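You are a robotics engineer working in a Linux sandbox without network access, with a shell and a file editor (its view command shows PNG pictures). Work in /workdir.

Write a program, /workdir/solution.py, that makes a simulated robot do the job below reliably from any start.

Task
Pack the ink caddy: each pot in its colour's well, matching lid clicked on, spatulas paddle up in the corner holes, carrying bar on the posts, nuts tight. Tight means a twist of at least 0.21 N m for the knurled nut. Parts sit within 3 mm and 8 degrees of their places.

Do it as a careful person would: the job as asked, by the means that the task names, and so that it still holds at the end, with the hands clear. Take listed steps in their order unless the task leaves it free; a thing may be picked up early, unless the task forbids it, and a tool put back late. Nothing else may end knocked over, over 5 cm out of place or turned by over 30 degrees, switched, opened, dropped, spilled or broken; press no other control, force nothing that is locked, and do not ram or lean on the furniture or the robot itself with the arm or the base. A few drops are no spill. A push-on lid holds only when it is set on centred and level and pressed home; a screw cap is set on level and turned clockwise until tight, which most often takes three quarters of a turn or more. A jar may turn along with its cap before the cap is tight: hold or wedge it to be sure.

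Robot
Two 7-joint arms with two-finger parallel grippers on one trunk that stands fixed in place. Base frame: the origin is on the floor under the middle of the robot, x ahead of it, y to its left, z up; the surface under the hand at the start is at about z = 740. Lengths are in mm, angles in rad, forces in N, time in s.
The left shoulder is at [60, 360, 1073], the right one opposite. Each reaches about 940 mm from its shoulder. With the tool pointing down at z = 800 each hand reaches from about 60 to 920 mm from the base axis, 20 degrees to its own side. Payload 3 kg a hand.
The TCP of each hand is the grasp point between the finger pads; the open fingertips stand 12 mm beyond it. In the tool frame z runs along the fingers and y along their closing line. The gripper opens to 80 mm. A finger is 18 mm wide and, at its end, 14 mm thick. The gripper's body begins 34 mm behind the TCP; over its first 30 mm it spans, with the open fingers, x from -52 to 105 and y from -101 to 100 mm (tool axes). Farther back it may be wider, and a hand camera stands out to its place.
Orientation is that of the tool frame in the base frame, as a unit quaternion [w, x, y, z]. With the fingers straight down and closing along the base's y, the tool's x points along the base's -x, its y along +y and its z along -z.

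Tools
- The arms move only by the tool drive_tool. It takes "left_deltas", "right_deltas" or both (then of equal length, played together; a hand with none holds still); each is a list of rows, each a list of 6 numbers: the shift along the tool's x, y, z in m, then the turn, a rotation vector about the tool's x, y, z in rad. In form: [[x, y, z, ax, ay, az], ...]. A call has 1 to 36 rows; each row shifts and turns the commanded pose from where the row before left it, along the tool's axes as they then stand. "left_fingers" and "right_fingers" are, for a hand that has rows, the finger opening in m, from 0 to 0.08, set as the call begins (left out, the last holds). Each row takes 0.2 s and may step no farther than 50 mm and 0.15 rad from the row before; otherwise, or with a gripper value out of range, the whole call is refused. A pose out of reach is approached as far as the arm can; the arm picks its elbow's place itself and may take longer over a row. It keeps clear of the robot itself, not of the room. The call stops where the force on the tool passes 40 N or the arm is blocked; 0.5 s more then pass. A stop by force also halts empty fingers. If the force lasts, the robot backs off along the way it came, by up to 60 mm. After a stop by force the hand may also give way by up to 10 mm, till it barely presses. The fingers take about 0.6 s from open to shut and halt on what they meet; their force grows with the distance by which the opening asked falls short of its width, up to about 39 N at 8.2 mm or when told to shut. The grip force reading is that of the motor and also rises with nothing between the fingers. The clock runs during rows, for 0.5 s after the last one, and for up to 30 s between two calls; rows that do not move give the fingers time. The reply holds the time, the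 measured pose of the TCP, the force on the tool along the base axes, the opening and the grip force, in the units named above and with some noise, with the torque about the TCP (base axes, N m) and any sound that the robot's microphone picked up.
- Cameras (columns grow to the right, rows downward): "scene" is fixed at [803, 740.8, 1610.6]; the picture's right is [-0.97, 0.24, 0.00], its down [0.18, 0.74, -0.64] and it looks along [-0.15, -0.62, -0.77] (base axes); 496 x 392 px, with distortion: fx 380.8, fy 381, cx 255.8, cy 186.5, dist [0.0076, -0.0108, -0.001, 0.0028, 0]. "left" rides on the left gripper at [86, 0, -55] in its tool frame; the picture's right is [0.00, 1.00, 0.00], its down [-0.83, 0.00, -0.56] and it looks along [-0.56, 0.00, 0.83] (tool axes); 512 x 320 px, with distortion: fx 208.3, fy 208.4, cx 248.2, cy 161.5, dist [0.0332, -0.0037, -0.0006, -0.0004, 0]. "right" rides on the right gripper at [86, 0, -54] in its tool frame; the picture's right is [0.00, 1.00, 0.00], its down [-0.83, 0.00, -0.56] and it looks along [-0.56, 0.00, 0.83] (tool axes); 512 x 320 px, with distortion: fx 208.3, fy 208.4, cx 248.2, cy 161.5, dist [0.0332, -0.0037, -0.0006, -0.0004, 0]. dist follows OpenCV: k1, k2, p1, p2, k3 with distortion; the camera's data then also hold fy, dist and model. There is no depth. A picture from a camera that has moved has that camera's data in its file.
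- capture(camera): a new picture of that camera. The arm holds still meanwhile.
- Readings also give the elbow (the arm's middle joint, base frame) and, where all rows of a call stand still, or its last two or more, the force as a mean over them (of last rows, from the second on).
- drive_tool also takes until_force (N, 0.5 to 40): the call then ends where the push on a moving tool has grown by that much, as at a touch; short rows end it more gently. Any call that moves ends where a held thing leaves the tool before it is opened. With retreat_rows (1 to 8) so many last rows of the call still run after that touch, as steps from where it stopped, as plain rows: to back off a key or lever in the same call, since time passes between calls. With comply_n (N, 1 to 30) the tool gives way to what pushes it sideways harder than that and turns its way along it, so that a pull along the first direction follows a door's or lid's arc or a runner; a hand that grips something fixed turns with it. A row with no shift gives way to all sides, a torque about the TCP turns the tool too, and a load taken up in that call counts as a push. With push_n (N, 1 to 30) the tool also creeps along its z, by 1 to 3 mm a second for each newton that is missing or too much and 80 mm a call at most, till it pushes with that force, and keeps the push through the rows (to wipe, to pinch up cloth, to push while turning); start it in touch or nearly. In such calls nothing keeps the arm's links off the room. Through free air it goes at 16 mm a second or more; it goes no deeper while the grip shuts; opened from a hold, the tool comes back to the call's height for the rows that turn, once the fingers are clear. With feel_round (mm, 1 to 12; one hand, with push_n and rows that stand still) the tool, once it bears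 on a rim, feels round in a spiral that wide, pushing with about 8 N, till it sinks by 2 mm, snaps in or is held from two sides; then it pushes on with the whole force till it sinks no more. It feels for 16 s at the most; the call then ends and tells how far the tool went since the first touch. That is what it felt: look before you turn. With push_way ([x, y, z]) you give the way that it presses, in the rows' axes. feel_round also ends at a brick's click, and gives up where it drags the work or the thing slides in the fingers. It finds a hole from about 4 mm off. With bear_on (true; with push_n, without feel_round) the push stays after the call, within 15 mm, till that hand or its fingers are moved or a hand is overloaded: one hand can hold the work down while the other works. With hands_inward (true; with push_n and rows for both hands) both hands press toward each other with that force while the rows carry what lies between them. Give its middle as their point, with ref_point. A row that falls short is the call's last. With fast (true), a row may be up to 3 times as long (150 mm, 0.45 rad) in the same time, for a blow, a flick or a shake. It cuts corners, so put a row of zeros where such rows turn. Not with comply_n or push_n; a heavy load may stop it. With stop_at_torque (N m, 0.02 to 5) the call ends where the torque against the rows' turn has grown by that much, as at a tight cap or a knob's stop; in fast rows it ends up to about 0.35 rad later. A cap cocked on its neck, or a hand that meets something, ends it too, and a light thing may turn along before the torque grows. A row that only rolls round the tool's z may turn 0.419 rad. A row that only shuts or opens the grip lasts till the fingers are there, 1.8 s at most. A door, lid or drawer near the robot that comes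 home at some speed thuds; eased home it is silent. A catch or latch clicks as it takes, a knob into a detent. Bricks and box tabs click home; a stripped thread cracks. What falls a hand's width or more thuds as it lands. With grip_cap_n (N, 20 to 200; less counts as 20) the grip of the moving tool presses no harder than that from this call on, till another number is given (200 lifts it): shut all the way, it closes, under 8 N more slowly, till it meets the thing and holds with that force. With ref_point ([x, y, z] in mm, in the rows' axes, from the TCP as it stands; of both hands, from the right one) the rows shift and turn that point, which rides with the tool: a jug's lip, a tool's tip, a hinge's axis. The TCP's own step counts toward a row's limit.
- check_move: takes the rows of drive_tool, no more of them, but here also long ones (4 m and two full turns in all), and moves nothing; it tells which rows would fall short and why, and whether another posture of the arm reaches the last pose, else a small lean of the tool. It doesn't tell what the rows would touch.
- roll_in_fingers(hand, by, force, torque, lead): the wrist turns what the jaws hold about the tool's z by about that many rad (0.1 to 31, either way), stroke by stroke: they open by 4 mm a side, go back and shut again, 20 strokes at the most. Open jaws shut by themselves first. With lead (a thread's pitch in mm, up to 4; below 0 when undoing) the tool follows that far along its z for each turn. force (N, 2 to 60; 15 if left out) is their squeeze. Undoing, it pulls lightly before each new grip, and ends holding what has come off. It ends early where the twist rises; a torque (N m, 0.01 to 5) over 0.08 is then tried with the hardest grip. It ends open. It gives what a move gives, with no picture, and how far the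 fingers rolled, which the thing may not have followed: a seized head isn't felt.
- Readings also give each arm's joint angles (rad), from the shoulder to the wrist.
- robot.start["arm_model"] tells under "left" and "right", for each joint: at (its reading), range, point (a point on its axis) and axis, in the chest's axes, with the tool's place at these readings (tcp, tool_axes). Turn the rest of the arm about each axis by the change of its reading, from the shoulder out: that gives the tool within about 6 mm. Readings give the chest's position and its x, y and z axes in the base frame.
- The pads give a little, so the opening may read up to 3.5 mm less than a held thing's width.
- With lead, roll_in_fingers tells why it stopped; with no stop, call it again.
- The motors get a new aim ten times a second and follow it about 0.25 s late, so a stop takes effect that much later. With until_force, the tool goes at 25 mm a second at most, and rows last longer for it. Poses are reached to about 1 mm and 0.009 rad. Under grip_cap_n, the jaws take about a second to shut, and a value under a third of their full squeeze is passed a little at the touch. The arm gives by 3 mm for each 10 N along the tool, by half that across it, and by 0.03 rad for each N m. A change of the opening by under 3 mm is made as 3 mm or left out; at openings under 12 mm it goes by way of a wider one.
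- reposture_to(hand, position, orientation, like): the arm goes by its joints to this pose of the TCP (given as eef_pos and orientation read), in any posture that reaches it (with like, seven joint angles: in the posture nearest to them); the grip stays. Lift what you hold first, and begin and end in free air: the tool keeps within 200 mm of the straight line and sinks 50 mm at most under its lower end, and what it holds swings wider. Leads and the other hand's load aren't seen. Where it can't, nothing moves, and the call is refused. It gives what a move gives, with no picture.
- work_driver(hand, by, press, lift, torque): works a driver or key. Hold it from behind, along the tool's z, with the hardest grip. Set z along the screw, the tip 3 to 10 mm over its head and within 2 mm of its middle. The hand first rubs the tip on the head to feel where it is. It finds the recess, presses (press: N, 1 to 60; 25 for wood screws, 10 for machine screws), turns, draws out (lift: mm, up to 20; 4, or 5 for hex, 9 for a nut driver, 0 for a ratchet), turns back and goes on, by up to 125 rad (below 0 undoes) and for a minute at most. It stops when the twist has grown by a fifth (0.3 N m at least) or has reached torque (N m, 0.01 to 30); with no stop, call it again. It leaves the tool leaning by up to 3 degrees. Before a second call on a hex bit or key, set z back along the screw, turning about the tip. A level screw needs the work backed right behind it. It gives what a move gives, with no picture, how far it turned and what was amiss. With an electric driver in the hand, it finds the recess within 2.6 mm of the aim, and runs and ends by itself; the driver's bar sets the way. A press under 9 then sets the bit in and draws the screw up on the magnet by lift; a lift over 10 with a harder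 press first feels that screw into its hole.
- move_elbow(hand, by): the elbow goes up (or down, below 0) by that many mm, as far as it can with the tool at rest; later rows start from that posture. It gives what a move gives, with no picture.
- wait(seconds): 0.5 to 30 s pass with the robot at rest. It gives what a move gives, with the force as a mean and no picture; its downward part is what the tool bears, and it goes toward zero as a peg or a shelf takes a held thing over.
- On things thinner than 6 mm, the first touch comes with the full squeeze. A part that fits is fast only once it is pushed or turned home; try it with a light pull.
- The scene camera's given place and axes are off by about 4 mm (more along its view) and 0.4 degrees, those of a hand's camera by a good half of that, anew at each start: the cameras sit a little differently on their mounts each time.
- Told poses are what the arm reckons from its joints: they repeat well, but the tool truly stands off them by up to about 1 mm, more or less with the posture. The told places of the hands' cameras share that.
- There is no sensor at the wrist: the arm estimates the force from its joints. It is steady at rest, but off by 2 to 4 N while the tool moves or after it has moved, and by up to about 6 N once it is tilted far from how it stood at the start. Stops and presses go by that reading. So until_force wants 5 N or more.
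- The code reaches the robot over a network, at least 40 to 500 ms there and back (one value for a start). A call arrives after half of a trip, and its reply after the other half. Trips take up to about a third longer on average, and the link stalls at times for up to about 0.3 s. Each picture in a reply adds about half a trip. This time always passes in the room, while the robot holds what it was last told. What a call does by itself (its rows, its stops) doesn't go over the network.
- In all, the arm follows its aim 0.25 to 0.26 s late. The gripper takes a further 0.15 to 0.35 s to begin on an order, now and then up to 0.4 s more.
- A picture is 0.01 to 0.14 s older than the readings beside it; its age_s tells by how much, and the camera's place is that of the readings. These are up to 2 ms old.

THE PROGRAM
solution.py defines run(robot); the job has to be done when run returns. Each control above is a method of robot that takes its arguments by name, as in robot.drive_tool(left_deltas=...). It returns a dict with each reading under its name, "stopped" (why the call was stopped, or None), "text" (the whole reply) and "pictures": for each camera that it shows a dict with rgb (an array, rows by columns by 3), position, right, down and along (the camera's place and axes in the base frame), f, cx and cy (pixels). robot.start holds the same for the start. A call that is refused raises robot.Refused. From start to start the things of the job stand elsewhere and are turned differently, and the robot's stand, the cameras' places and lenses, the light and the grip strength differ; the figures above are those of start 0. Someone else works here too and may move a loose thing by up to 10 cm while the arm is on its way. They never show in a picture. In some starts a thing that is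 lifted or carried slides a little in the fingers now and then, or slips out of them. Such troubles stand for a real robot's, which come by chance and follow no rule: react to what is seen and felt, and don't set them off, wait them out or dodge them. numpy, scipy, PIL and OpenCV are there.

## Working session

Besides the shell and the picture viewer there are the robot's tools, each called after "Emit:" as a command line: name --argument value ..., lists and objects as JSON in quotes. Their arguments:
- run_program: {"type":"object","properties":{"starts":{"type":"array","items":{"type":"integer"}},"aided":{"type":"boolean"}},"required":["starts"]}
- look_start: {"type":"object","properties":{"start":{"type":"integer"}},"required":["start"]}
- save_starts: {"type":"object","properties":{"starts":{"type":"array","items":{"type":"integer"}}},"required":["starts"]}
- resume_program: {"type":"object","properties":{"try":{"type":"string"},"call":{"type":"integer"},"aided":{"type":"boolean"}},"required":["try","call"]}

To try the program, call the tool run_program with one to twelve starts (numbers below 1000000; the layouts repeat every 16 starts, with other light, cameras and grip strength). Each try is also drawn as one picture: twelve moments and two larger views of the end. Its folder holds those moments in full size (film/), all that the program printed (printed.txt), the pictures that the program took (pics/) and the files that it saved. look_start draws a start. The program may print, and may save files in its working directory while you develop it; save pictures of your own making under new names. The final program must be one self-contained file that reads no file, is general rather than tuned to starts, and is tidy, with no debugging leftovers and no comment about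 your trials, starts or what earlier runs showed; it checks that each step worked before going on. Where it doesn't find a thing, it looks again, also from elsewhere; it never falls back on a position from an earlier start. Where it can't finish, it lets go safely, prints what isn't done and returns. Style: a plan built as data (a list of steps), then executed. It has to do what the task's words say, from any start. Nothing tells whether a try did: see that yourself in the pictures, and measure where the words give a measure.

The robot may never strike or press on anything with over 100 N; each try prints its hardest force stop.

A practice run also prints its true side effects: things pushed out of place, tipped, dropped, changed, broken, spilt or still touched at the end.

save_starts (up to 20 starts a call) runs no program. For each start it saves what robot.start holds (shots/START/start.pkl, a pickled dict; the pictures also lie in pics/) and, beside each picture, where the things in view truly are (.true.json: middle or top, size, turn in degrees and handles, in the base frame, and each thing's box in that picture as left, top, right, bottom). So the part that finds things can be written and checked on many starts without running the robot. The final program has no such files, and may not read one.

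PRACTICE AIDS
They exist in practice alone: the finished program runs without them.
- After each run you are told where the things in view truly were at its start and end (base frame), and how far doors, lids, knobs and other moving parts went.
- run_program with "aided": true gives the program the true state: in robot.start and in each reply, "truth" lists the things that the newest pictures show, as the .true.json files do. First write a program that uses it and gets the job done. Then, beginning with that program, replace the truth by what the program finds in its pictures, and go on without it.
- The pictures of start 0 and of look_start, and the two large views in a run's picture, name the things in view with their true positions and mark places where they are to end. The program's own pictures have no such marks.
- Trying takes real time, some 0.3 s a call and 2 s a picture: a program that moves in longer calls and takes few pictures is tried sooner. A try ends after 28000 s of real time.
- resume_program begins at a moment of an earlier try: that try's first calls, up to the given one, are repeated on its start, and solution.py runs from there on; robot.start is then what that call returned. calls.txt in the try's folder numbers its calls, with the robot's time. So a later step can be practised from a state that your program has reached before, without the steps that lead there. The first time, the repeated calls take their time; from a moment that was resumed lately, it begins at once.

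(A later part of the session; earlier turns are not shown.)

```bash
cd /workdir && ls && wc -l src/*.py && cat src/d_job.py
```

```text
dev
pics
runs
shots
solution.py
src
src_010
src_011
src_012
src_014
src_015
src_019
src_020
src_021
start0
view
  466 src/a_core.py
  228 src/b_arm.py
  441 src/c_sight.py
  695 src/d_job.py
 1830 total


# ---------------------------------------------------------------- the work

# frame: where a thing is to stand, on the caddy, on a pot or else in the base frame; entry: how far
# above that it begins to engage; turns: the ways it may be turned there, each with its cost;
# coaxial: whether the tool has to be on the thing's axis.
Place = namedtuple("Place", "on frame entry turns coaxial", defaults=[False])
Grasp = namedtuple("Grasp", "cost arm way tool")
Drag = namedtuple("Drag", "cost arm tool shift")
Step = namedtuple("Step", "stage action thing place")

ANY_WAY = [(0, upright(0, 0, 0, yaw * DEG)) for yaw in range(0, 360, 10)]
LENGTHWISE = ANY_WAY[::18]
LENGTHWISE_FIRST = LENGTHWISE + [(30, turn) for _, turn in ANY_WAY]
LOOK_HEIGHT, HOVER = 65, 12
MOST_LEAN, FLOOR_GAP, HEADROOM = 58.5 * DEG, 2.2, 15
CONVINCING, LEAN_COST, SQUEEZE_COST = 0.47, 0.4 / DEG, 1000
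PROBES = [(0, 0), (0, 0), (2, 0), (-2, 0), (4, 0), (-4, 0), (0, 1.5), (0, -1.5)]
LID_SEAT, NUT_SEAT = 42.5, SHOULDER + 11
NUT_PITCH = 1.25


def loose(width):
    """The opening with which the fingers pass a thing, a spatula's paddle included."""
    return max(width, 17) + 9


def hold_frame(thing, hold):
    return untwisted(thing.pose) if hold.yaws is ALL_ROUND else thing.pose


class Packer:
    """Finds the things and does the steps of the job."""

    def __init__(self, robot):
        self.robot, self.bench = robot, Bench()
        self.arms = [Arm(robot, side) for side in ("right", "left")]
        self.held, self.grip, self.width = None, None, 0
        self.wells = {}

    # ------------------------------------------------------------ looking

    def use(self, arm):
        for other in self.arms:
            if other is not arm:
                other.park()
        self.arm = arm
        arm.unwind()

    def look_at(self, target, twist, distance):
        self.arm.travel(self.arm.viewpoint(target, twist, distance), within=10, opening=80)
        return self.arm.look()

    def locate_caddy(self):
        """Looks for the caddy in the first pictures, then from above the table."""
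        def views():
            yield [View(picture) for picture in self.robot.start["pictures"].values()]
            for arm in self.arms:
                self.use(arm)
                yield [self.look_at(np.array([x, 150 * arm.outward, TABLE_Z]), 45, 350) for x in (480, 720)]

        for group in views():
            found = max((find_caddy(view, (650, 0), (450, 650), np.arange(0, 360, 4) * DEG)
                         for view in group), key=lambda found: found.support * (found.count > 300))
            if found.support > 0.5:
                return upright(*found.pose[:2, 3], BOARD_Z, yaw_of(found.pose))
        raise Trouble("the caddy is not found")

    def calibrate_arm(self):
        """Calibrates the arm's camera on the caddy; returns the pictures that this took."""
        bench, arm = self.bench, self.arm
        for twists in ((135, 45, -45, -135), (-120, -40, 40, 120)):
            target = bench.caddy.pose[:3, 3] + (0, 30 * arm.outward, DECK)
            views, lenses = [], []
            for twist, distance in zip(twists, (190, 150, 190, 150)):
                views.append(self.look_at(target, twist, distance))
                lenses.append(inverse(arm.tool) @ views[-1].told)
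            try:
                arm.mount, bench.caddy.pose = calibrate(views, bench.caddy.pose)
            except Trouble:
                found = find_caddy(views[-2], target[:2], (300, 350), np.arange(0, 360, 4) * DEG)
                bench.caddy.pose = upright(*found.pose[:2, 3], BOARD_Z, yaw_of(found.pose))
                continue
            arm.lens = np.mean(lenses, axis=0)
            for view in views:
                view.set_mount(arm.mount)
            return views
        raise Trouble(f"the {arm.side} camera cannot be calibrated")

    def side_views(self, twists=(-60, 45, 120)):
        """Pictures of the arm's side of the board and of the table in front of it."""
        middle, side = self.bench.caddy.pose[:3, 3], self.arm.outward
        targets = ((0, 320 * side, 20), (0, 320 * side, 20), (-190, 100 * side, 10))
        return [self.look_at(middle + target, twist, 240) for target, twist in zip(targets, twists)]

    def survey(self):
        bench, views = self.bench, []
        bench.caddy.pose = self.locate_caddy()
        for arm in self.arms:
            self.use(arm)
            views += self.calibrate_arm() + self.side_views()
        middle = bench.caddy.pose[:3, 3]
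        guess = Chart(views, middle[:2], (450, 650), 3).match(
            BOARD.top(), TABLE_Z, yaws=np.arange(-30, 31) * DEG)[0][0]
        board = fit(BOARD, guess, views, (5, 5, 0, 0, 0, 0.02), reaches=(6, 4, 2, 2))
        if board.support < 0.3:
            raise Trouble("the board is not found")
        bench.board.pose = board.pose
        misfits = [colour_misfit(COLOURS, views, bench.caddy.pose @ pose((*well, 0)), WELL_PAINT)
                   for well in WELLS]
        self.wells = {list(COLOURS)[index]: well
                      for well, index in zip(WELLS, linear_sum_assignment(misfits)[1])}
        bench.take_stock(views, middle - (50, 0, 0), (320, 560))
        self.hunt()

    def look_round(self, at, twists, distance):
        """Pictures of a place from those of the given sides that an arm can reach."""
        self.use(min(self.arms,
                     key=lambda arm: max(norm((at - arm.shoulder)[:2]), 720) + (arm is not self.arm)))
        arm, views = self.arm, []
        for twist in sorted(twists, reverse=bool(arm.twist(arm.tool) * arm.outward > 0)):
            if arm.spare_reach(arm.viewpoint(at, twist, distance)) > -5:
                with suppress(Trouble):
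                    views.append(self.look_at(at, twist, distance))
        return views

    def follow_caddy(self):
        """Makes sure of the caddy's place, and searches for it if it has been moved."""
        bench, at = self.bench, self.bench.caddy.pose[:3, 3] + DECK * UP
        views = self.look_round(at, (45,), 200)
        if not any(map(bench.measure_caddy, views)):
            views += self.look_round(at, (-60, 135), 260)
            if not views or not bench.trace_caddy(views):
                raise Impasse("the caddy is not found")

    def follow_up(self, thing, fits):
        """Looks closely at the best two places that rough fits suggest; returns the fits from that."""
        leads, convincing = [], max(CONVINCING, thing.kind.sure + 0.08)
        while fits and fits[0].support > 0.72 * convincing and len(leads) < 2 and thing.pose is None:
            at, hints = middle_of(thing.shape, fits[0].pose), [found.pose for found in fits[:6]]
            views = self.look_round(at, (-50, 45, 135), max(110, TRAVEL_Z - at[2]))
            leads.append((self.bench.rummage(thing, views, at, 16, hints) if views else fits)[0])
            thing.adopt(leads, convincing)
            fits = [found for found in fits if norm(middle_of(thing.shape, found.pose) - at) > 25]
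        return leads

    def hunt(self):
        """Looks for what is missing: where it was last seen, then ever farther from there."""
        bench, visited, leads = self.bench, [], {thing: [] for thing in self.bench.things}
        tiles = list(apply(bench.board.pose, lattice((220, 220), (480, 240), (0, 1))))
        while bench.missing():
            wanted = bench.missing()[0]
            first = middle_of(wanted.shape, (wanted.haunts or [bench.caddy.pose])[-1])
            spots = [spot for spot in [first] + sorted(tiles, key=lambda tile: norm(tile - first))
                     if all(norm((spot - old)[:2]) > 40 for old in visited)]
            if not spots:
                if not wanted.adopt(leads[wanted], wanted.kind.sure):
                    raise Impasse(f"the {wanted} is not found")
                continue
            at = np.append(spots[0][:2], BOARD_Z + 20)
            visited.append(at)
            views = self.look_round(at, (-100, 0, 100), 220)
            bench.check(views, at, 200)
            for thing in bench.missing() if views else []:
                leads[thing] += self.follow_up(thing, bench.rummage(thing, views, at, 130, thing.haunts[-4:]))

    def measure_grip(self, view):
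        """Finds from a picture how the held thing sits in the fingers, and whether it has slid."""
        tool, thing = self.arm.tool, self.held
        others = self.bench.around(tool[:3, 3], 60, thing)
        still = fit(thing.shape, tool @ self.grip, [view], (0.5, 0.3, 0.4, 0.005, 0.008, 0.02), others, tool)
        swung = [tool @ pose(turn=(0, angle * DEG, 0)) @ self.grip for angle in range(-36, 37, 3)]
        shifts = lattice((9, 1), (0, 1), (12, 1)) @ tool[:3, :3].T
        slid = [fit(thing.shape, start, [view], (1, 0.3, 1.5, 0.01, 0.04, 0.02), others, tool)
                for start in search(thing.shape, swung, shifts, [view], others, count=3)]
        best = max([still] + slid, key=lambda found: found.support + 0.1 * (found is still))
        if best.support > thing.kind.sure:
            self.grip = inverse(tool) @ best.pose

    # ------------------------------------------------------------ choosing how to hold things

    def rate(self, arm, tools, opening, thing, drop=0):
        """What each tool pose costs in lean, turn, reach and room; infinite where it won't do.

        drop says how far the thing may still be above the floor when the fingers touch that.
        """
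        costs = np.full(len(tools), np.inf)
        spare = np.array([arm.spare_reach(tool) for tool in tools])
        usable = np.flatnonzero(spare > (-5 if thing is self.held else 0))
        if len(usable):
            hand = hand_points(opening)
            points = np.array([apply(tools[i], hand) for i in usable])
            drawn = points + DRAW * np.array([way_out(tools[i]) for i in usable])[:, None]
            room = self.bench.clearance(np.hstack([points, drawn]), thing)
            gap = (self.bench.floor_gap(points) + drop * (hand[:, 2] > 0)).min(axis=1)
            scrape = (FLOOR_GAP - self.bench.floor_gap(points).min(axis=1)).clip(0)
            twists = np.array([arm.twist(tools[i]) for i in usable]) - arm.twist(arm.tool)
            leans = np.array([lean_of(tools[i]) for i in usable])
            setbacks = np.array([arm.setbacks_at(tools[i]) for i in usable])
            cost = (LEAN_COST * leans + 0.02 * abs(twists) / DEG + 0.15 * (25 - spare[usable]).clip(0)
                    + 3 * (9 - room).clip(0) + 60 * (2.2 - room).clip(0) + SQUEEZE_COST * (room < 0)
                    + 5 * scrape + 40 * setbacks)
            costs[usable] = np.where((room > -3) & (gap > 0.7), cost, np.inf)
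        return costs

    def grasp_tool(self, thing, hold, yaw, lean, roll):
        """The tool's pose for a hold, as much higher as the floor calls for and the pads allow."""
        tool = (hold_frame(thing, hold) @ upright(0, 0, 0, yaw * DEG)
                @ tool_pose(hold.middle, 0, lean * DEG, roll * DEG))
        finger = finger_points(loose(hold.width))
        fingers = apply(tool, np.vstack([finger, finger * (1, -1, 1)]))
        pad_depth = np.abs(way_out(tool) @ tool[:3, :3]) @ (9, 0, 12)
        lifts = np.linspace(hold.lift, max(hold.lift, pad_depth - 2.4), 12)
        gaps = self.bench.floor_gap(fingers + lifts[:, None, None] * way_out(tool)).min(axis=1)
        return backed(tool, lifts[np.minimum(gaps, FLOOR_GAP).argmax()])

    @staticmethod
    def styles(thing):
        """Groups of ways to grip a thing that differ in their yaw only, each with its least cost."""
        groups = []
        leans = range(-176, 180, 8 if tilt_of(thing.pose) < 0.1 else 4)
        for hold in thing.kind.holds:
            frames = {yaw: hold_frame(thing, hold) @ upright(0, 0, 0, yaw * DEG) for yaw in hold.yaws}
            for lean, roll in product(leans, hold.rolls):
                hand = tool_pose(hold.middle, 0, lean * DEG, roll * DEG)
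                slants = {yaw: lean_of(frame @ hand) for yaw, frame in frames.items()}
                ways = [(hold, yaw, lean, roll) for yaw, slant in slants.items() if slant < MOST_LEAN]
                if ways:
                    groups.append((hold.cost + LEAN_COST * min(slants.values()), ways))
        return sorted(groups, key=lambda group: group[0])

    def grasps(self, thing, ways):
        """For each arm that can grip a thing in one of these ways, the best of them."""
        hold, tools = ways[0][0], [self.grasp_tool(thing, *way) for way in ways]
        cramped = thing.distance(np.array([apply(tool, HAND_BODY) for tool in tools])).min(axis=1) < 4
        for arm in [] if cramped.all() else self.arms:
            costs = np.where(cramped, np.inf, self.rate(arm, tools, loose(hold.width), thing))
            best = costs.argmin()
            yield Grasp(costs[best] + hold.cost + 5 * (arm is not self.arm), arm, ways[best], tools[best])

    @staticmethod
    def grip_from(tool, thing, way):
        """How a thing sits in the fingers once they have shut on it and centred it."""
        hold, yaw = way[:2]
        grip = inverse(tool) @ thing.pose @ upright(0, 0, 0, yaw * DEG * thing.kind.round)
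        return pose((0, -apply(grip, hold.middle[2] * UP)[1], 0)) @ grip

    @staticmethod
    def goal(thing, place, turn):
        frame = place.frame if place.on is None else place.on.pose @ place.frame
        if tilt_of(turn) < 0.01:
            return frame @ turn
        return settled(thing.shape, frame @ turn, frame[:2, 3], frame[2, 3])

    def placing(self, arm, thing, grip, width, place):
        """The cost of setting a thing down, and the best turn for that."""
        back = inverse(grip)
        most_lean, drop = (MOST_LEAN + 7 * DEG, 10) if thing is self.held else (MOST_LEAN, 6)
        options = [(extra, turn) for extra, turn in place.turns if lean_of(turn @ back) < most_lean]
        askew = norm(grip[:2, 3]) > 1.7 or max(lean_of(back), tilt_of(thing.pose)) > 3.5 * DEG
        if not options or place.coaxial and askew:
            return np.inf, None
        extras, turns = zip(*options)
        tools = [self.goal(thing, place, turn) @ back for turn in turns]
        costs = self.rate(arm, tools, loose(width), thing, 0 if place.entry else drop) + extras
        return costs.min(), turns[costs.argmin()]

    def choose(self, thing, places, least):
        """The best grasp under a cost to take a thing to one of the places, and that place; or None."""
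        best = None
        for bound, ways in self.styles(thing) if places else []:
            if bound > least:
                break
            for grasp, (rank, place) in product(self.grasps(thing, ways), enumerate(places)):
                cost = grasp.cost + 2 * rank
                if cost < least:
< truncated lines 301-408 >
...lf, thing, grasp):
        arm, self.width = self.arm, grasp.way[0].width
        arm.move(backed(grasp.tool, LOOK_HEIGHT - 15), opening=loose(self.width))
        arm.drive(backed(grasp.tool, DRAW), grasp.tool, step=4.5, until_force=7)
        if arm.tool[2, 3] > grasp.tool[2, 3] + 3:
            raise Trouble(f"the hand met something above the {thing}")
        arm.shut()
        if not self.holds():
            thing.lose()
            raise Trouble(f"the fingers missed the {thing}")
        self.held, self.grip = thing, self.grip_from(arm.tool, thing, grasp.way)
        thing.packed = False
        thing.haunts.append(thing.pose)

    def carry(self, goal):
        """Takes the held thing to the goal, low and round what stands in the way."""
        arm, terrain = self.arm, Terrain(self.bench, self.held)
        line = np.array([arm.tool[:2, 3], goal[:2, 3]])
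        if self.held.kind is not BARS:
            line = terrain.route(*line, arm.shoulder)
        lengths = np.append(0, np.cumsum(norm(np.diff(line, axis=0), axis=1)))
        turn = 2 * norm(turn_of(inverse(arm.tool) @ arm.between(arm.tool, goal, [0.5])[0]))
        fractions = np.linspace(0, 1, 2 + int(max(lengths[-1] / 25, turn / 0.11)))
        path = arm.between(arm.tool, goal, fractions)
        for tool, fraction in zip(path, fractions):
            tool[:3, 3] = *(np.interp(fraction * lengths[-1], lengths, axis) for axis in line.T), 0
        load = np.vstack([apply(self.grip, self.held.shape.edges[:, 0]), hand_points(self.width)])
        heights = HEADROOM - terrain.gaps(np.array([apply(tool, load) for tool in path]))
        heights[-1] = max(heights[-1], goal[2, 3])
        heights[0] = max(heights[0], arm.tool[2, 3])
        rows_off = np.abs(np.subtract.outer(*[range(len(path))] * 2))
        heights = (heights - 30 * (rows_off - 1).clip(0)).max(axis=1)
        path = [raised(tool, height) for tool, height in zip(path, heights)]
        arm.move(path[0], step=30)
        arm.expect_no(arm.follow(path[1:]))
        arm.move(goal, step=10, until_force=12)

    def aim(self, place, turn, probe):
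        """Looks and corrects until the held thing hangs over its place, off it by the probe's shift."""
        arm, thing = self.arm, self.held
        for _ in range(4):
            view = arm.look()
            self.measure_grip(view)
            thing.pose = arm.tool @ self.grip
            if place.on and not self.bench.measure_caddy(view):
                raise Trouble("the caddy is not where it was")
            cost, turn = self.placing(arm, thing, self.grip, self.width, place._replace(turns=[(0, turn)]))
            if not np.isfinite(cost):
                raise Trouble(f"the {thing} has shifted too far in the fingers")
            shift = apply(upright(0, 0, 0, heading(arm.tool)), (*probe, place.entry + HOVER))
            hover = pose(shift) @ self.goal(thing, place, turn) @ inverse(self.grip)
            change = inverse(arm.tool) @ hover
            arm.move(hover, step=20)
            if norm(change[:3, 3]) < 5 and norm(turn_of(change)) < 0.05:
                return
        raise Trouble(f"the {thing} does not keep still in the fingers")

    def insert(self, place):
        """Carries the held thing to a place and lowers it until it bears there; returns its pose."""
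        arm, thing = self.arm, self.held
        cost, turn = self.placing(arm, thing, self.grip, self.width, place)
        if not np.isfinite(cost):
            raise Trouble(f"the {thing} cannot be set down as it is held")
        thing.haunts.append(self.goal(thing, place, turn))
        self.carry(raised(thing.haunts[-1] @ inverse(self.grip), place.entry + HOVER))
        allowed = min(place.entry / 2, 5) if place.entry else HOVER
        for probe in PROBES if place.entry else PROBES[:2]:
            self.aim(place, turn, probe)
            goal, hover = self.goal(thing, place, turn), arm.tool
            touched = arm.lower(place.entry + HOVER + 8, step=3)
            if not self.holds():
                raise Trouble(f"the {thing} has slipped out of the fingers")
            if place.entry and abs((arm.tool @ self.grip - goal)[2, 3]) > 1.5:
                self.measure_grip(arm.look())
            if touched and (arm.tool @ self.grip - goal)[2, 3] < allowed:
                return goal
            arm.move(raised(arm.tool, hover[2, 3] - arm.tool[2, 3]), step=20)
        raise Trouble(f"the {thing} does not go into its place")

    def let_go(self, frame):
        thing, self.held = self.held, None
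        thing.pose = frame
        self.arm.drive(opening=max(loose(self.width), self.arm.opening))
        self.arm.move(backed(self.arm.tool, DRAW), backed(self.arm.tool, LOOK_HEIGHT), within=15, step=25)

    def confirm(self, thing, place):
        """Looks whether a thing that was let go stands as it should."""
        bench, view = self.bench, self.arm.look()
        thing.packed = place.on is not None
        if thing.packed:
            bench.measure_caddy(view)
        goal = thing.pose
        guesses = [goal]
        if not thing.packed and tilt_of(goal) < 65 * DEG:
            guesses = [upright(*place.frame[:3, 3], yaw_of(goal))]
        found = bench.measure(thing, guesses, [view], 2.5 if thing.packed else 12.5)
        if found.support < (0.7 if thing.packed else 1) * thing.kind.sure:
            thing.lose()
            raise Trouble(f"the {thing} is not where it was let go")
        thing.pose = found.pose
        miss = (found.pose - goal)[:3, 3] / (6, 6, 3)
        if thing.packed and (norm(miss) > 1 or tilt_of(found.pose) > 8 * DEG):
            thing.packed = False
            raise Trouble(f"the {thing} does not sit right")

    def set_down(self, place):
        thing = self.held
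        self.let_go(self.insert(place))
        self.confirm(thing, place)

    def fetch(self, thing, place):
        """Gets a thing into a hand that can take it to the place, or to a free one if that is None.

        Where no grasp serves, it is first set down elsewhere, dragged, or gripped with the fingers
        squeezing by. Returns the place.
        """
        for count in range(8):
            self.hunt()
            choice = self.best_way(thing, place, SQUEEZE_COST)
            if not choice and count < 4 and self.drag(thing):
                continue
            choice = choice or self.best_way(thing, place, np.inf)
            if not choice:
                raise Trouble(f"the {thing} cannot be gripped where it is")
            grasp, target = self.approach(thing, choice[0]), choice[1]
            if grasp:
                self.pick(thing, grasp)
                if place is None or target is place:
                    return target
                self.set_down(target)
        raise Trouble(f"the {thing} cannot be fetched")

    def recover(self):
        """After trouble: frees the hand, setting down what it holds, and lifts it clear."""
        arm, thing = self.arm, self.held
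        arm.drive()
        if thing and self.holds():
            thing.pose = arm.tool @ self.grip
            places = [place for place in self.free_places(thing)
                      if self.placing(arm, thing, self.grip, self.width, place)[0] < SQUEEZE_COST]
            for place in places[:3]:
                with suppress(Trouble):
                    if self.held and self.holds():
                        return self.set_down(place)
        if self.held:
            if self.holds():
                arm.lower(arm.tool[2, 3] - TABLE_Z)
            self.held, thing.pose = None, arm.tool @ self.grip
            thing.lose()
        arm.drive(opening=max(arm.opening, self.width) + 5)
        arm.rise(TRAVEL_Z)
        arm.emptied = False

    # ------------------------------------------------------------ the steps

    def lay_aside(self, bar, _):
        """Moves the bar away from the caddy while the hand can still get at it."""
        self.hunt()
        if self.bench.caddy.distance(apply(bar.pose, BAR.edges[:, 0])).min() < 90:
            self.seat(bar, None)

    def seat(self, thing, place):
        self.set_down(self.fetch(thing, place))

    def click_on(self, lid, place):
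        """Sets a lid on its pot and presses it home with the shut fingers."""
        self.fetch(lid, place)
        arm = self.arm
        arm.clicked = False
        self.set_down(place)
        tools = presses(apply(lid.pose, (0, 0, 19)))
        costs = self.rate(arm, tools, 0, lid)
        for force in (30, 34):
            if not arm.clicked and costs.min() < SQUEEZE_COST:
                arm.shut()
                arm.travel(tools[costs.argmin()])
                arm.lower(35, force, step=2)
                arm.drive(raised(arm.tool, 50), step=25)
        if not arm.clicked:
            lid.packed = False
            raise Trouble(f"the {lid} does not click on")

    def spin(self, seated, by, **options):
        """Rolls a nut on its stud; as the hand drifts in that, it is then centred anew."""
        arm = self.arm
        turned, stop = arm.roll(by, lead=np.copysign(NUT_PITCH, by), **options)
        if arm.opening > self.width + 5:
            arm.move(tool_pose(seated[:3, 3] + 19 * UP, heading(arm.tool)), step=10)
        return turned, stop

    def screw_on(self, nut, place):
        """Sets a nut on its stud and turns it down until it is tight."""
        self.fetch(nut, place)
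        seated = raised(self.insert(place), NUT_SEAT - place.frame[2, 3])
        total, stop = 0, ""
        for _ in range(14):
            if not stop:
                turned, stop = self.spin(seated, 2 * np.pi, force=15, torque=0.3)
                total += turned
        if "nothing" in stop:
            raise Trouble("the nut has come off its stud")
        if "torque" not in stop or total * NUT_PITCH / (2 * np.pi) < 5:
            for _ in range(10):
                self.spin(seated, -2 * np.pi, force=30, torque=0.5)
                if self.holds():
                    raise Trouble("the nut does not run down its stud")
            self.let_go(seated)
            raise Impasse("a nut is stuck on its stud")
        self.spin(seated, 0.8, force=60, torque=0.4)
        self.let_go(seated)
        try:
            self.confirm(nut, place)
        except Trouble as trouble:
            raise Impasse(trouble) from None

    def straighten(self, spatula, place):
        """Stands a spatula upright again if it has come to lean in its hole."""
        bench = self.bench
        if not spatula.packed:
            self.seat(spatula, place)
        for _ in range(3):
            views = self.look_round(middle_of(SPATULA, spatula.pose), (0, 90), 125)
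            if not any([bench.measure_caddy(view) for view in views]):
                raise Trouble("the caddy is not where it was")
            goal = upright(*(place.on.pose @ place.frame)[:3, 3], yaw_of(spatula.pose))
            leans = [goal @ pose(turn=turn * DEG) for turn in lattice((4, 4), (4, 4), (0, 1))]
            found = max((bench.refine(spatula, lean, views) for lean in leans), key=by_support)
            if found.support < SPATULAS.sure:
                spatula.lose()
                raise Trouble("a spatula is no longer in its hole")
            if norm(apply(found.pose, 58 * UP) - apply(goal, 58 * UP)) < 2.3:
                return
            spatula.pose = found.pose
            choice = self.choose(spatula, [place], SQUEEZE_COST)
            grasp = choice and self.approach(spatula, choice[0])
            if not grasp:
                break
            self.pick(spatula, grasp)
            self.arm.move(goal @ inverse(self.grip), step=2)
            self.let_go(goal)
            self.confirm(spatula, place)
        raise Trouble("a spatula leans in its hole")

    def plan(self):
        """The job as a list of steps."""
        bench, caddy = self.bench, self.bench.caddy
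        bar = bench.all_of(BARS)[0]
        pairs = sorted(zip(bench.all_of(POTS), bench.all_of(LIDS)),
                       key=lambda pair: apply(caddy.pose, (*self.wells[pair[0].colour], 0))[1])

        def socket(at, foot, mouth, turns=ANY_WAY, coaxial=False):
            return Place(caddy, pose((*at, foot)), mouth - foot, turns, coaxial)

        def paired(kind, seats):
            things, spots = bench.all_of(kind), apply(caddy.pose, [(*seat, 0) for seat in seats])
            ways = [[0 if thing.pose is None else norm(thing.pose[:3, 3] - spot) ** 2 for thing in things]
                    for spot in spots]
            order = sorted(zip(*linear_sum_assignment(ways)), key=lambda pair: spots[pair[0], 1])
            return [(things[j], seats[i]) for i, j in order]

        spatulas = [(spatula, socket(hole, FLOOR, DECK, LENGTHWISE_FIRST))
                    for spatula, hole in paired(SPATULAS, HOLES)]
        return [
            Step(0, self.lay_aside, bar, None),
            *[Step(1, self.seat, pot, socket(self.wells[pot.colour], FLOOR, DECK)) for pot, _ in pairs],
            *[Step(2, self.click_on, lid, Place(pot, pose(LID_SEAT * UP), 8, ANY_WAY))
              for pot, lid in pairs[::-1]],
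            *[Step(3, self.seat, *spatula) for spatula in spatulas],
            Step(4, self.seat, bar, socket((0, 0), SHOULDER, STUD_TIP, LENGTHWISE)),
            *[Step(5, self.screw_on, nut, socket(post, STUD_TIP - 3, STUD_TIP, coaxial=True))
              for nut, post in paired(NUTS, POSTS)[::-1]],
            *[Step(6, self.straighten, *spatula) for spatula in spatulas],
        ]

    def attempt(self, step):
        """Tries a step twice; returns the trouble if it fails both times."""
        for _ in range(2):
            try:
                return step.action(step.thing, step.place)
            except Trouble as error:
                trouble = error
                if not self.arm.emptied:
                    self.arm.setbacks.append(self.arm.goal)
                self.recover()
                self.follow_caddy()
        return trouble

    def execute(self, steps):
        """Does the steps stage by stage, coming back to those that failed."""
        for stage in sorted({step.stage for step in steps}):
            pending = [step for step in steps if step.stage == stage]
            for _ in range(3):
                troubles = [self.attempt(step) for step in pending]
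                pending = [step for step, trouble in zip(pending, troubles) if trouble]
            if pending and pending[0].place:
                raise next(filter(None, troubles))


def run(robot):
    packer = Packer(robot)
    try:
        packer.survey()
        packer.execute(packer.plan())
        print("The caddy is packed.")
    except (Trouble, Impasse, robot.Refused) as trouble:
        with suppress(robot.Refused):
            packer.recover()
        undone = [str(thing) for thing in packer.bench.things if not thing.packed]
        print(f"Not done, because {trouble}. Still to be packed: {', '.join(undone) or 'nothing'}.")
    packer.arm.rise(TRAVEL_Z + 80)
```

```bash
cd /workdir && cat dev/t_183.py && cat dev/build.sh && diff -r src src_021
```

```text
exec(open('dev/t_plan.py').read().replace("__name__=='__main__'","False"))
np.set_printoptions(precision=1)
def P(f): return f"[{f[0,3]:.1f} {f[1,3]:.1f} {f[2,3]:.1f} y{yaw_of(f)/DEG:.0f} t{tilt_of(f)/DEG:.1f}]"
r=Run('022_start183'); lens={}
for h in ('left','right'):
    i=[i for i in r.files if r.log[i][1]['camera']==h][1]; v=r.view(i); lens[h]=inverse(v.tool)@v.told
c=Clean('021_start183'); p=setup(183%16); b=p.bench
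def view(i,opening):
    v=c.view(i,opening); a=[a for a in p.arms if a.side==v.side][0]; a.tool=v.told@inverse(lens[v.side]); a.opening=opening; a.mount=inverse(v.told)@v.camera
    p.robot.next={'pictures':{v.side:pic('021_start183',c.k[i],v.side)}}; a.lens=None; w=a.look(); w.i=i; p.arm=a; return w
sp=min(b.all_of(SPATULAS),key=lambda t:norm(t.pose[:2,3]-(641,-390))); ims=[]
for calls,half,at in (((285,287,289),130,(641,-390,772)),((297,299,301),16,(641,-390,810))):
    old,sp.pose=sp.pose,None; vs=[view(i,80) for i in calls]; fits=b.rummage(sp,vs,np.array(at,float),half,[old]); print(calls,[(P(f.pose),round(f.support,2)) for f in fits[:3]]); sp.pose=fits[0].pose if half==16 else old
v=view(303,39); f=b.measure(sp,[sp.pose],[v],7.5); print('approach',P(f.pose),f.support); sp.pose=f.pose; ims.append(draw(v,[(SPATULA,f.pose)],crop=(middle_of(SPATULA,f.pose),60),size=400))
hold=SPATULAS.holds[0]; way=min(((hold,y,0,0) for y in (0,180)),key=lambda w:norm(turn_of(inverse(p.grasp_tool(sp,*w))@p.arm.tool))); tool=p.grasp_tool(sp,*way); p.held=sp; p.grip=g0=p.grip_from(tool,sp,way); print('grip',g0[:3,3],turn_of(g0)/DEG)
_fit=fit; fs=[]
def fit(*a,**k): fs.append(_fit(*a,**k)); return fs[-1]
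for i in (310,312,546,472):
    v=view(i,17); p.grip=g0; fs.clear(); p.measure_grip(v); T_=p.arm.tool
    print(i,*[f"foot{(inverse(T_)@f.pose)[:3,3]} mid{apply(inverse(T_)@f.pose,97*UP)} s{f.support:.2f} n{f.count} |" for f in fs])
    if i==310: ims+=[draw(v,[(SPATULA,f.pose)],crop=(apply(fs[0].pose,80*UP),55),size=400) for f in fs[:2]]
sheet(ims,3)
#!/bin/bash
# build.sh [skip tuple | final] [drop chances]
cd /workdir
cat src/[a-z]_*.py > solution.py
if [ "$1" != final ]; then echo "SKIP = ${1:-()}; DROPS = ${2:-None}" >> solution.py; cat dev/hook.py >> solution.py; fi
python3 -c "exec(open('solution.py').read())" && wc -l solution.py
diff -r src/a_core.py src_021/a_core.py
84c84
<     """Upright boxes and cylinders with the edges that a camera sees on them.
---
>     """Upright boxes and cylinders with the edges that a camera sees on them."""
86,90c86,87
<     grazing is the sine of the flattest angle under which a face still shows its edges.
<     """
< 
<     def __init__(self, grazing=0.05):
<         self.solids, self.bores, self.grazing = [], [], grazing
---
>     def __init__(self):
>         self.solids, self.bores = [], []
142c139
<         facing = np.einsum("ijk,ik->ij", self.edges[:, 2:], sight).max(axis=1) > self.grazing
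---
>         facing = np.einsum("ijk,ik->ij", self.edges[:, 2:], sight).max(axis=1) > 0.05
172,173c169,170
<     def distance(self, points, hollow=True):
<         """Distance of points from the shape, with or without its bores; below zero inside it."""
---
>     def distance(self, points):
>         """Distance of points from the shape, below zero inside it."""
181c178
<         for bore in self.bores if hollow else []:
---
>         for bore in self.bores:
228c225
< NUT = Shape(0.4).cylinder(14.8, 5, 16).cylinder(9, 0, 5, rims=(-1,)).ring(4.1, 16).ring(4.1, 0, face=-1)
---
> NUT = Shape().cylinder(14.8, 5, 16).cylinder(9, 0, 5, rims=(-1,)).ring(4.1, 16).ring(4.1, 0, face=-1)
436,437c433,434
<     def ochre(self, z):
<         """How much more ochre than their surroundings spots of a nut's size look at this height."""
---
>     def ochre_spots(self, z, radius, count):
>         """Places at this height that look more ochre than their surroundings."""
443,448c440,442
<         fine, wide = (cv2.GaussianBlur(total / weight, (0, 0), size / self.cell) for size in (5.6, 16.8))
<         return fine - wide
< 
<     def ochre_spots(self, z, count):
<         score = self.ochre(z)
<         return [self.grid[top] for top in self.peaks(score, count, 15) if score[top] > 0.05]
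---
>         fine, wide = (cv2.GaussianBlur(total / weight, (0, 0), size * radius / self.cell)
>                       for size in (0.4, 1.2))
>         return [self.grid[top] for top in self.peaks(fine - wide, count, 15) if (fine - wide)[top] > 0.05]
diff -r src/c_sight.py src_021/c_sight.py
74,75c74,75
<     def distance(self, points, hollow=True):
<         return self.shape.distance(apply(inverse(self.pose), points), hollow)
---
>     def distance(self, points):
>         return self.shape.distance(apply(inverse(self.pose), points))
257c257
<         for at in chart.ochre_spots(BOARD_Z + 8, 30):
---
>         for at in chart.ochre_spots(BOARD_Z + 8, 14, 30):
312,315c312
<         """How much speaks against a pose: no room there, nothing to rest on, the wrong colour.
< 
<         A nut shows few edges, so a spot of brass speaks for it, unless the other nut is there.
<         """
---
>         """How much speaks against a pose: no room there, nothing to rest on, the wrong colour."""
320c317
<             room = np.minimum(room, other.distance(points, other is self.caddy or thing.kind is SPATULAS))
---
>             room = np.minimum(room, other.distance(points))
325,328d321
<         if thing.kind is NUTS:
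<             ochre = Chart(views, middle[:2], (42, 42), 3).ochre(middle[2])[14, 14]
<             taken = any(other.kind is NUTS for other in self.around(middle, 10, thing))
<             doubt += 0.3 if taken else 0.8 * (0.2 - ochre.clip(0.15, 0.4))
```

```bash
cd /workdir && sed -n 298,412p src/d_job.py
```

```text
            spot = apply(start @ upright(0, 0, 0, yaw * DEG), middle)
            spot[2] = max(rim[norm((rim - spot)[:, :2], axis=1) < 20, 2], default=spot[2] + 6)
            tools += presses(spot)
        costs = {arm: self.rate(arm, tools, 0, thing) for arm in self.arms}
        lengthwise = np.linalg.svd((rim - rim.mean(axis=0)) * (1, 1, 0))[2][0]
        for angle, length in product(range(0, 360, 30), (25, 55)):
            shift = length * apply(upright(0, 0, 0, angle * DEG), lengthwise)
            room = self.bench.clearance(rim + np.linspace(0, 1, 8)[:, None, None] * shift, thing)
            if room.min() > min(room[0], 3) - 2.5:
                thing.pose = pose(shift) @ start
                choice, thing.pose = self.choose(thing, places[:3], 300), start
                outlook = (choice[0].cost if choice else 300) - 2 * room[-1]
                for arm in self.arms:
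                    totals = costs[arm] + self.rate(arm, [pose(shift) @ tool for tool in tools], 0, thing)
                    yield Drag(totals.min() + outlook, arm, tools[totals.argmin()], shift)

    def free_places(self, thing):
        """Roomy places for a thing on the board or just before it, the handiest first."""
        bench, kind, ranked = self.bench, thing.kind, []
        tilts = sorted({way * tilt for tilt in kind.tilts for way in (1, -1)})
        side_up = inverse(untwisted(thing.pose)) @ thing.pose if kind is SPATULAS else np.eye(4)
        turns = [(abs(tilt) * (0.2 if kind is BARS else 1.2), turn @ pose(turn=(0, tilt * DEG, 0)) @ side_up)
                 for tilt in tilts for _, turn in (LENGTHWISE if kind is BARS else ANY_WAY[::2])]
        wanted = 45.0 if kind.round else 100.0
        yaw = wrap(yaw_of(bench.board.pose), np.pi)
        foot = apply(upright(0, 0, 0, yaw), (POT if kind is SPATULAS else kind.shape).edges[:, 0]) * (1, 1, 0)
        shifts = lattice((330, 15), (420, 15), (0, 1))
        spots = apply(upright(*bench.board.pose[:3, 3], yaw), shifts[shifts[:, 0] < BOARD_HALF[0]])
        spots = spots[[all(norm((spot - arm.shoulder)[:2]) < 780 for arm in self.arms) for spot in spots]]
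        points = spots[:, None] + foot[::3]
        outside = (np.abs(apply(inverse(bench.board.pose), points)[..., :2]) - BOARD_HALF).max(axis=-1)
        for z, fits in ((BOARD_Z, outside.max(axis=1) < -8), (TABLE_Z, outside.min(axis=1) > 35)):
            room = np.full(fits.sum(), wanted)
            for other in bench.around(bench.board.pose[:3, 3], 900, thing):
                room = np.minimum(room, other.distance(points[fits] + (BOARD_HEIGHT + 3) * UP).min(axis=1))
            costs = norm(spots[fits, :2] - thing.pose[:2, 3], axis=1) + 360 * (1 - room / wanted)
            ranked += [(cost, upright(*spot[:2], z, yaw))
                       for cost, spot, free in zip(costs, spots[fits], room) if free > wanted / 3]
        frames, tried = [], [pose(middle_of(kind.shape, haunt)) for haunt in thing.haunts[-8:]]
        for _, frame in sorted(ranked, key=lambda entry: entry[0]):
            if len(frames) < 8 and all(apart(frame, other) > 40 for other in frames + tried):
                frames.append(frame)
        stands = [Place(None, stand.pose, STAND_HEIGHT, ANY_WAY) for stand in bench.fixtures
                  if kind is SPATULAS and stand.shape is STAND
                  and bench.around(stand.pose[:3, 3], 20) == [stand]]
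        return stands + [Place(None, frame, 0, turns) for frame in frames]

    # ------------------------------------------------------------ picking and placing

    def approach(self, thing, grasp):
        """Brings a hand over a thing and looks; returns the grasp if all is still as planned."""
        bench, (hold, _, *slant) = self.bench, grasp.way
        self.use(grasp.arm)
        self.arm.travel(backed(grasp.tool, LOOK_HEIGHT), opening=loose(hold.width) + 12)
        view = self.arm.look()
        found = bench.measure(thing, [thing.pose], [view], 7.5)
        if found.support < 0.8 * thing.kind.sure:
            thing.lose()
            return None
        thing.pose = found.pose
        bench.check([view], grasp.tool[:3, 3], 150, thing)
        tools = {yaw: self.grasp_tool(thing, hold, yaw, *slant) for yaw in hold.yaws}
        turn, yaw = min((norm(turn_of(inverse(tool) @ grasp.tool)), yaw) for yaw, tool in tools.items())
        cost = self.rate(self.arm, [tools[yaw]], loose(hold.width), thing)[0]
        if (turn > 0.4 or apart(tools[yaw], grasp.tool) > 12 or cost > grasp.cost + SQUEEZE_COST / 2
                or bench.missing()):
            return None
        return grasp._replace(way=(hold, yaw, *slant), tool=tools[yaw])

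    def drag(self, thing):
        """Slides a low thing out of a tight spot; returns whether there was a way to do that."""
        drags = [] if thing.kind is POTS else [drag for drag in self.drags(thing) if drag.cost < SQUEEZE_COST]
        if not drags:
            return False
        _, arm, tool, shift = min(drags, key=lambda drag: drag.cost)
        self.use(arm)
        arm.travel(raised(tool, 20), opening=0)
        arm.setbacks.append(tool)
        if arm.lower(30, step=3):
            arm.drive(pose(shift) @ arm.tool, step=5, push_n=10, push_way=(-tool[2, :3]).tolist())
            thing.pose = pose(shift) @ thing.pose
        arm.rise(TRAVEL_Z)
        thing.lose()
        return True

    def holds(self):
        return abs(self.arm.opening - self.width + 1) < 3.5 and not self.arm.emptied

    def pick(self, thing, grasp):
        arm, self.width = self.arm, grasp.way[0].width
        arm.move(backed(grasp.tool, LOOK_HEIGHT - 15), opening=loose(self.width))
        arm.drive(backed(grasp.tool, DRAW), grasp.tool, step=4.5, until_force=7)
        if arm.tool[2, 3] > grasp.tool[2, 3] + 3:
            raise Trouble(f"the hand met something above the {thing}")
        arm.shut()
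        if not self.holds():
            thing.lose()
            raise Trouble(f"the fingers missed the {thing}")
        self.held, self.grip = thing, self.grip_from(arm.tool, thing, grasp.way)
        thing.packed = False
        thing.haunts.append(thing.pose)

    def carry(self, goal):
        """Takes the held thing to the goal, low and round what stands in the way."""
        arm, terrain = self.arm, Terrain(self.bench, self.held)
        line = np.array([arm.tool[:2, 3], goal[:2, 3]])
        if self.held.kind is not BARS:
            line = terrain.route(*line, arm.shoulder)
        lengths = np.append(0, np.cumsum(norm(np.diff(line, axis=0), axis=1)))
        turn = 2 * norm(turn_of(inverse(arm.tool) @ arm.between(arm.tool, goal, [0.5])[0]))
        fractions = np.linspace(0, 1, 2 + int(max(lengths[-1] / 25, turn / 0.11)))
        path = arm.between(arm.tool, goal, fractions)
        for tool, fraction in zip(path, fractions):
            tool[:3, 3] = *(np.interp(fraction * lengths[-1], lengths, axis) for axis in line.T), 0
        load = np.vstack([apply(self.grip, self.held.shape.edges[:, 0]), hand_points(self.width)])
```

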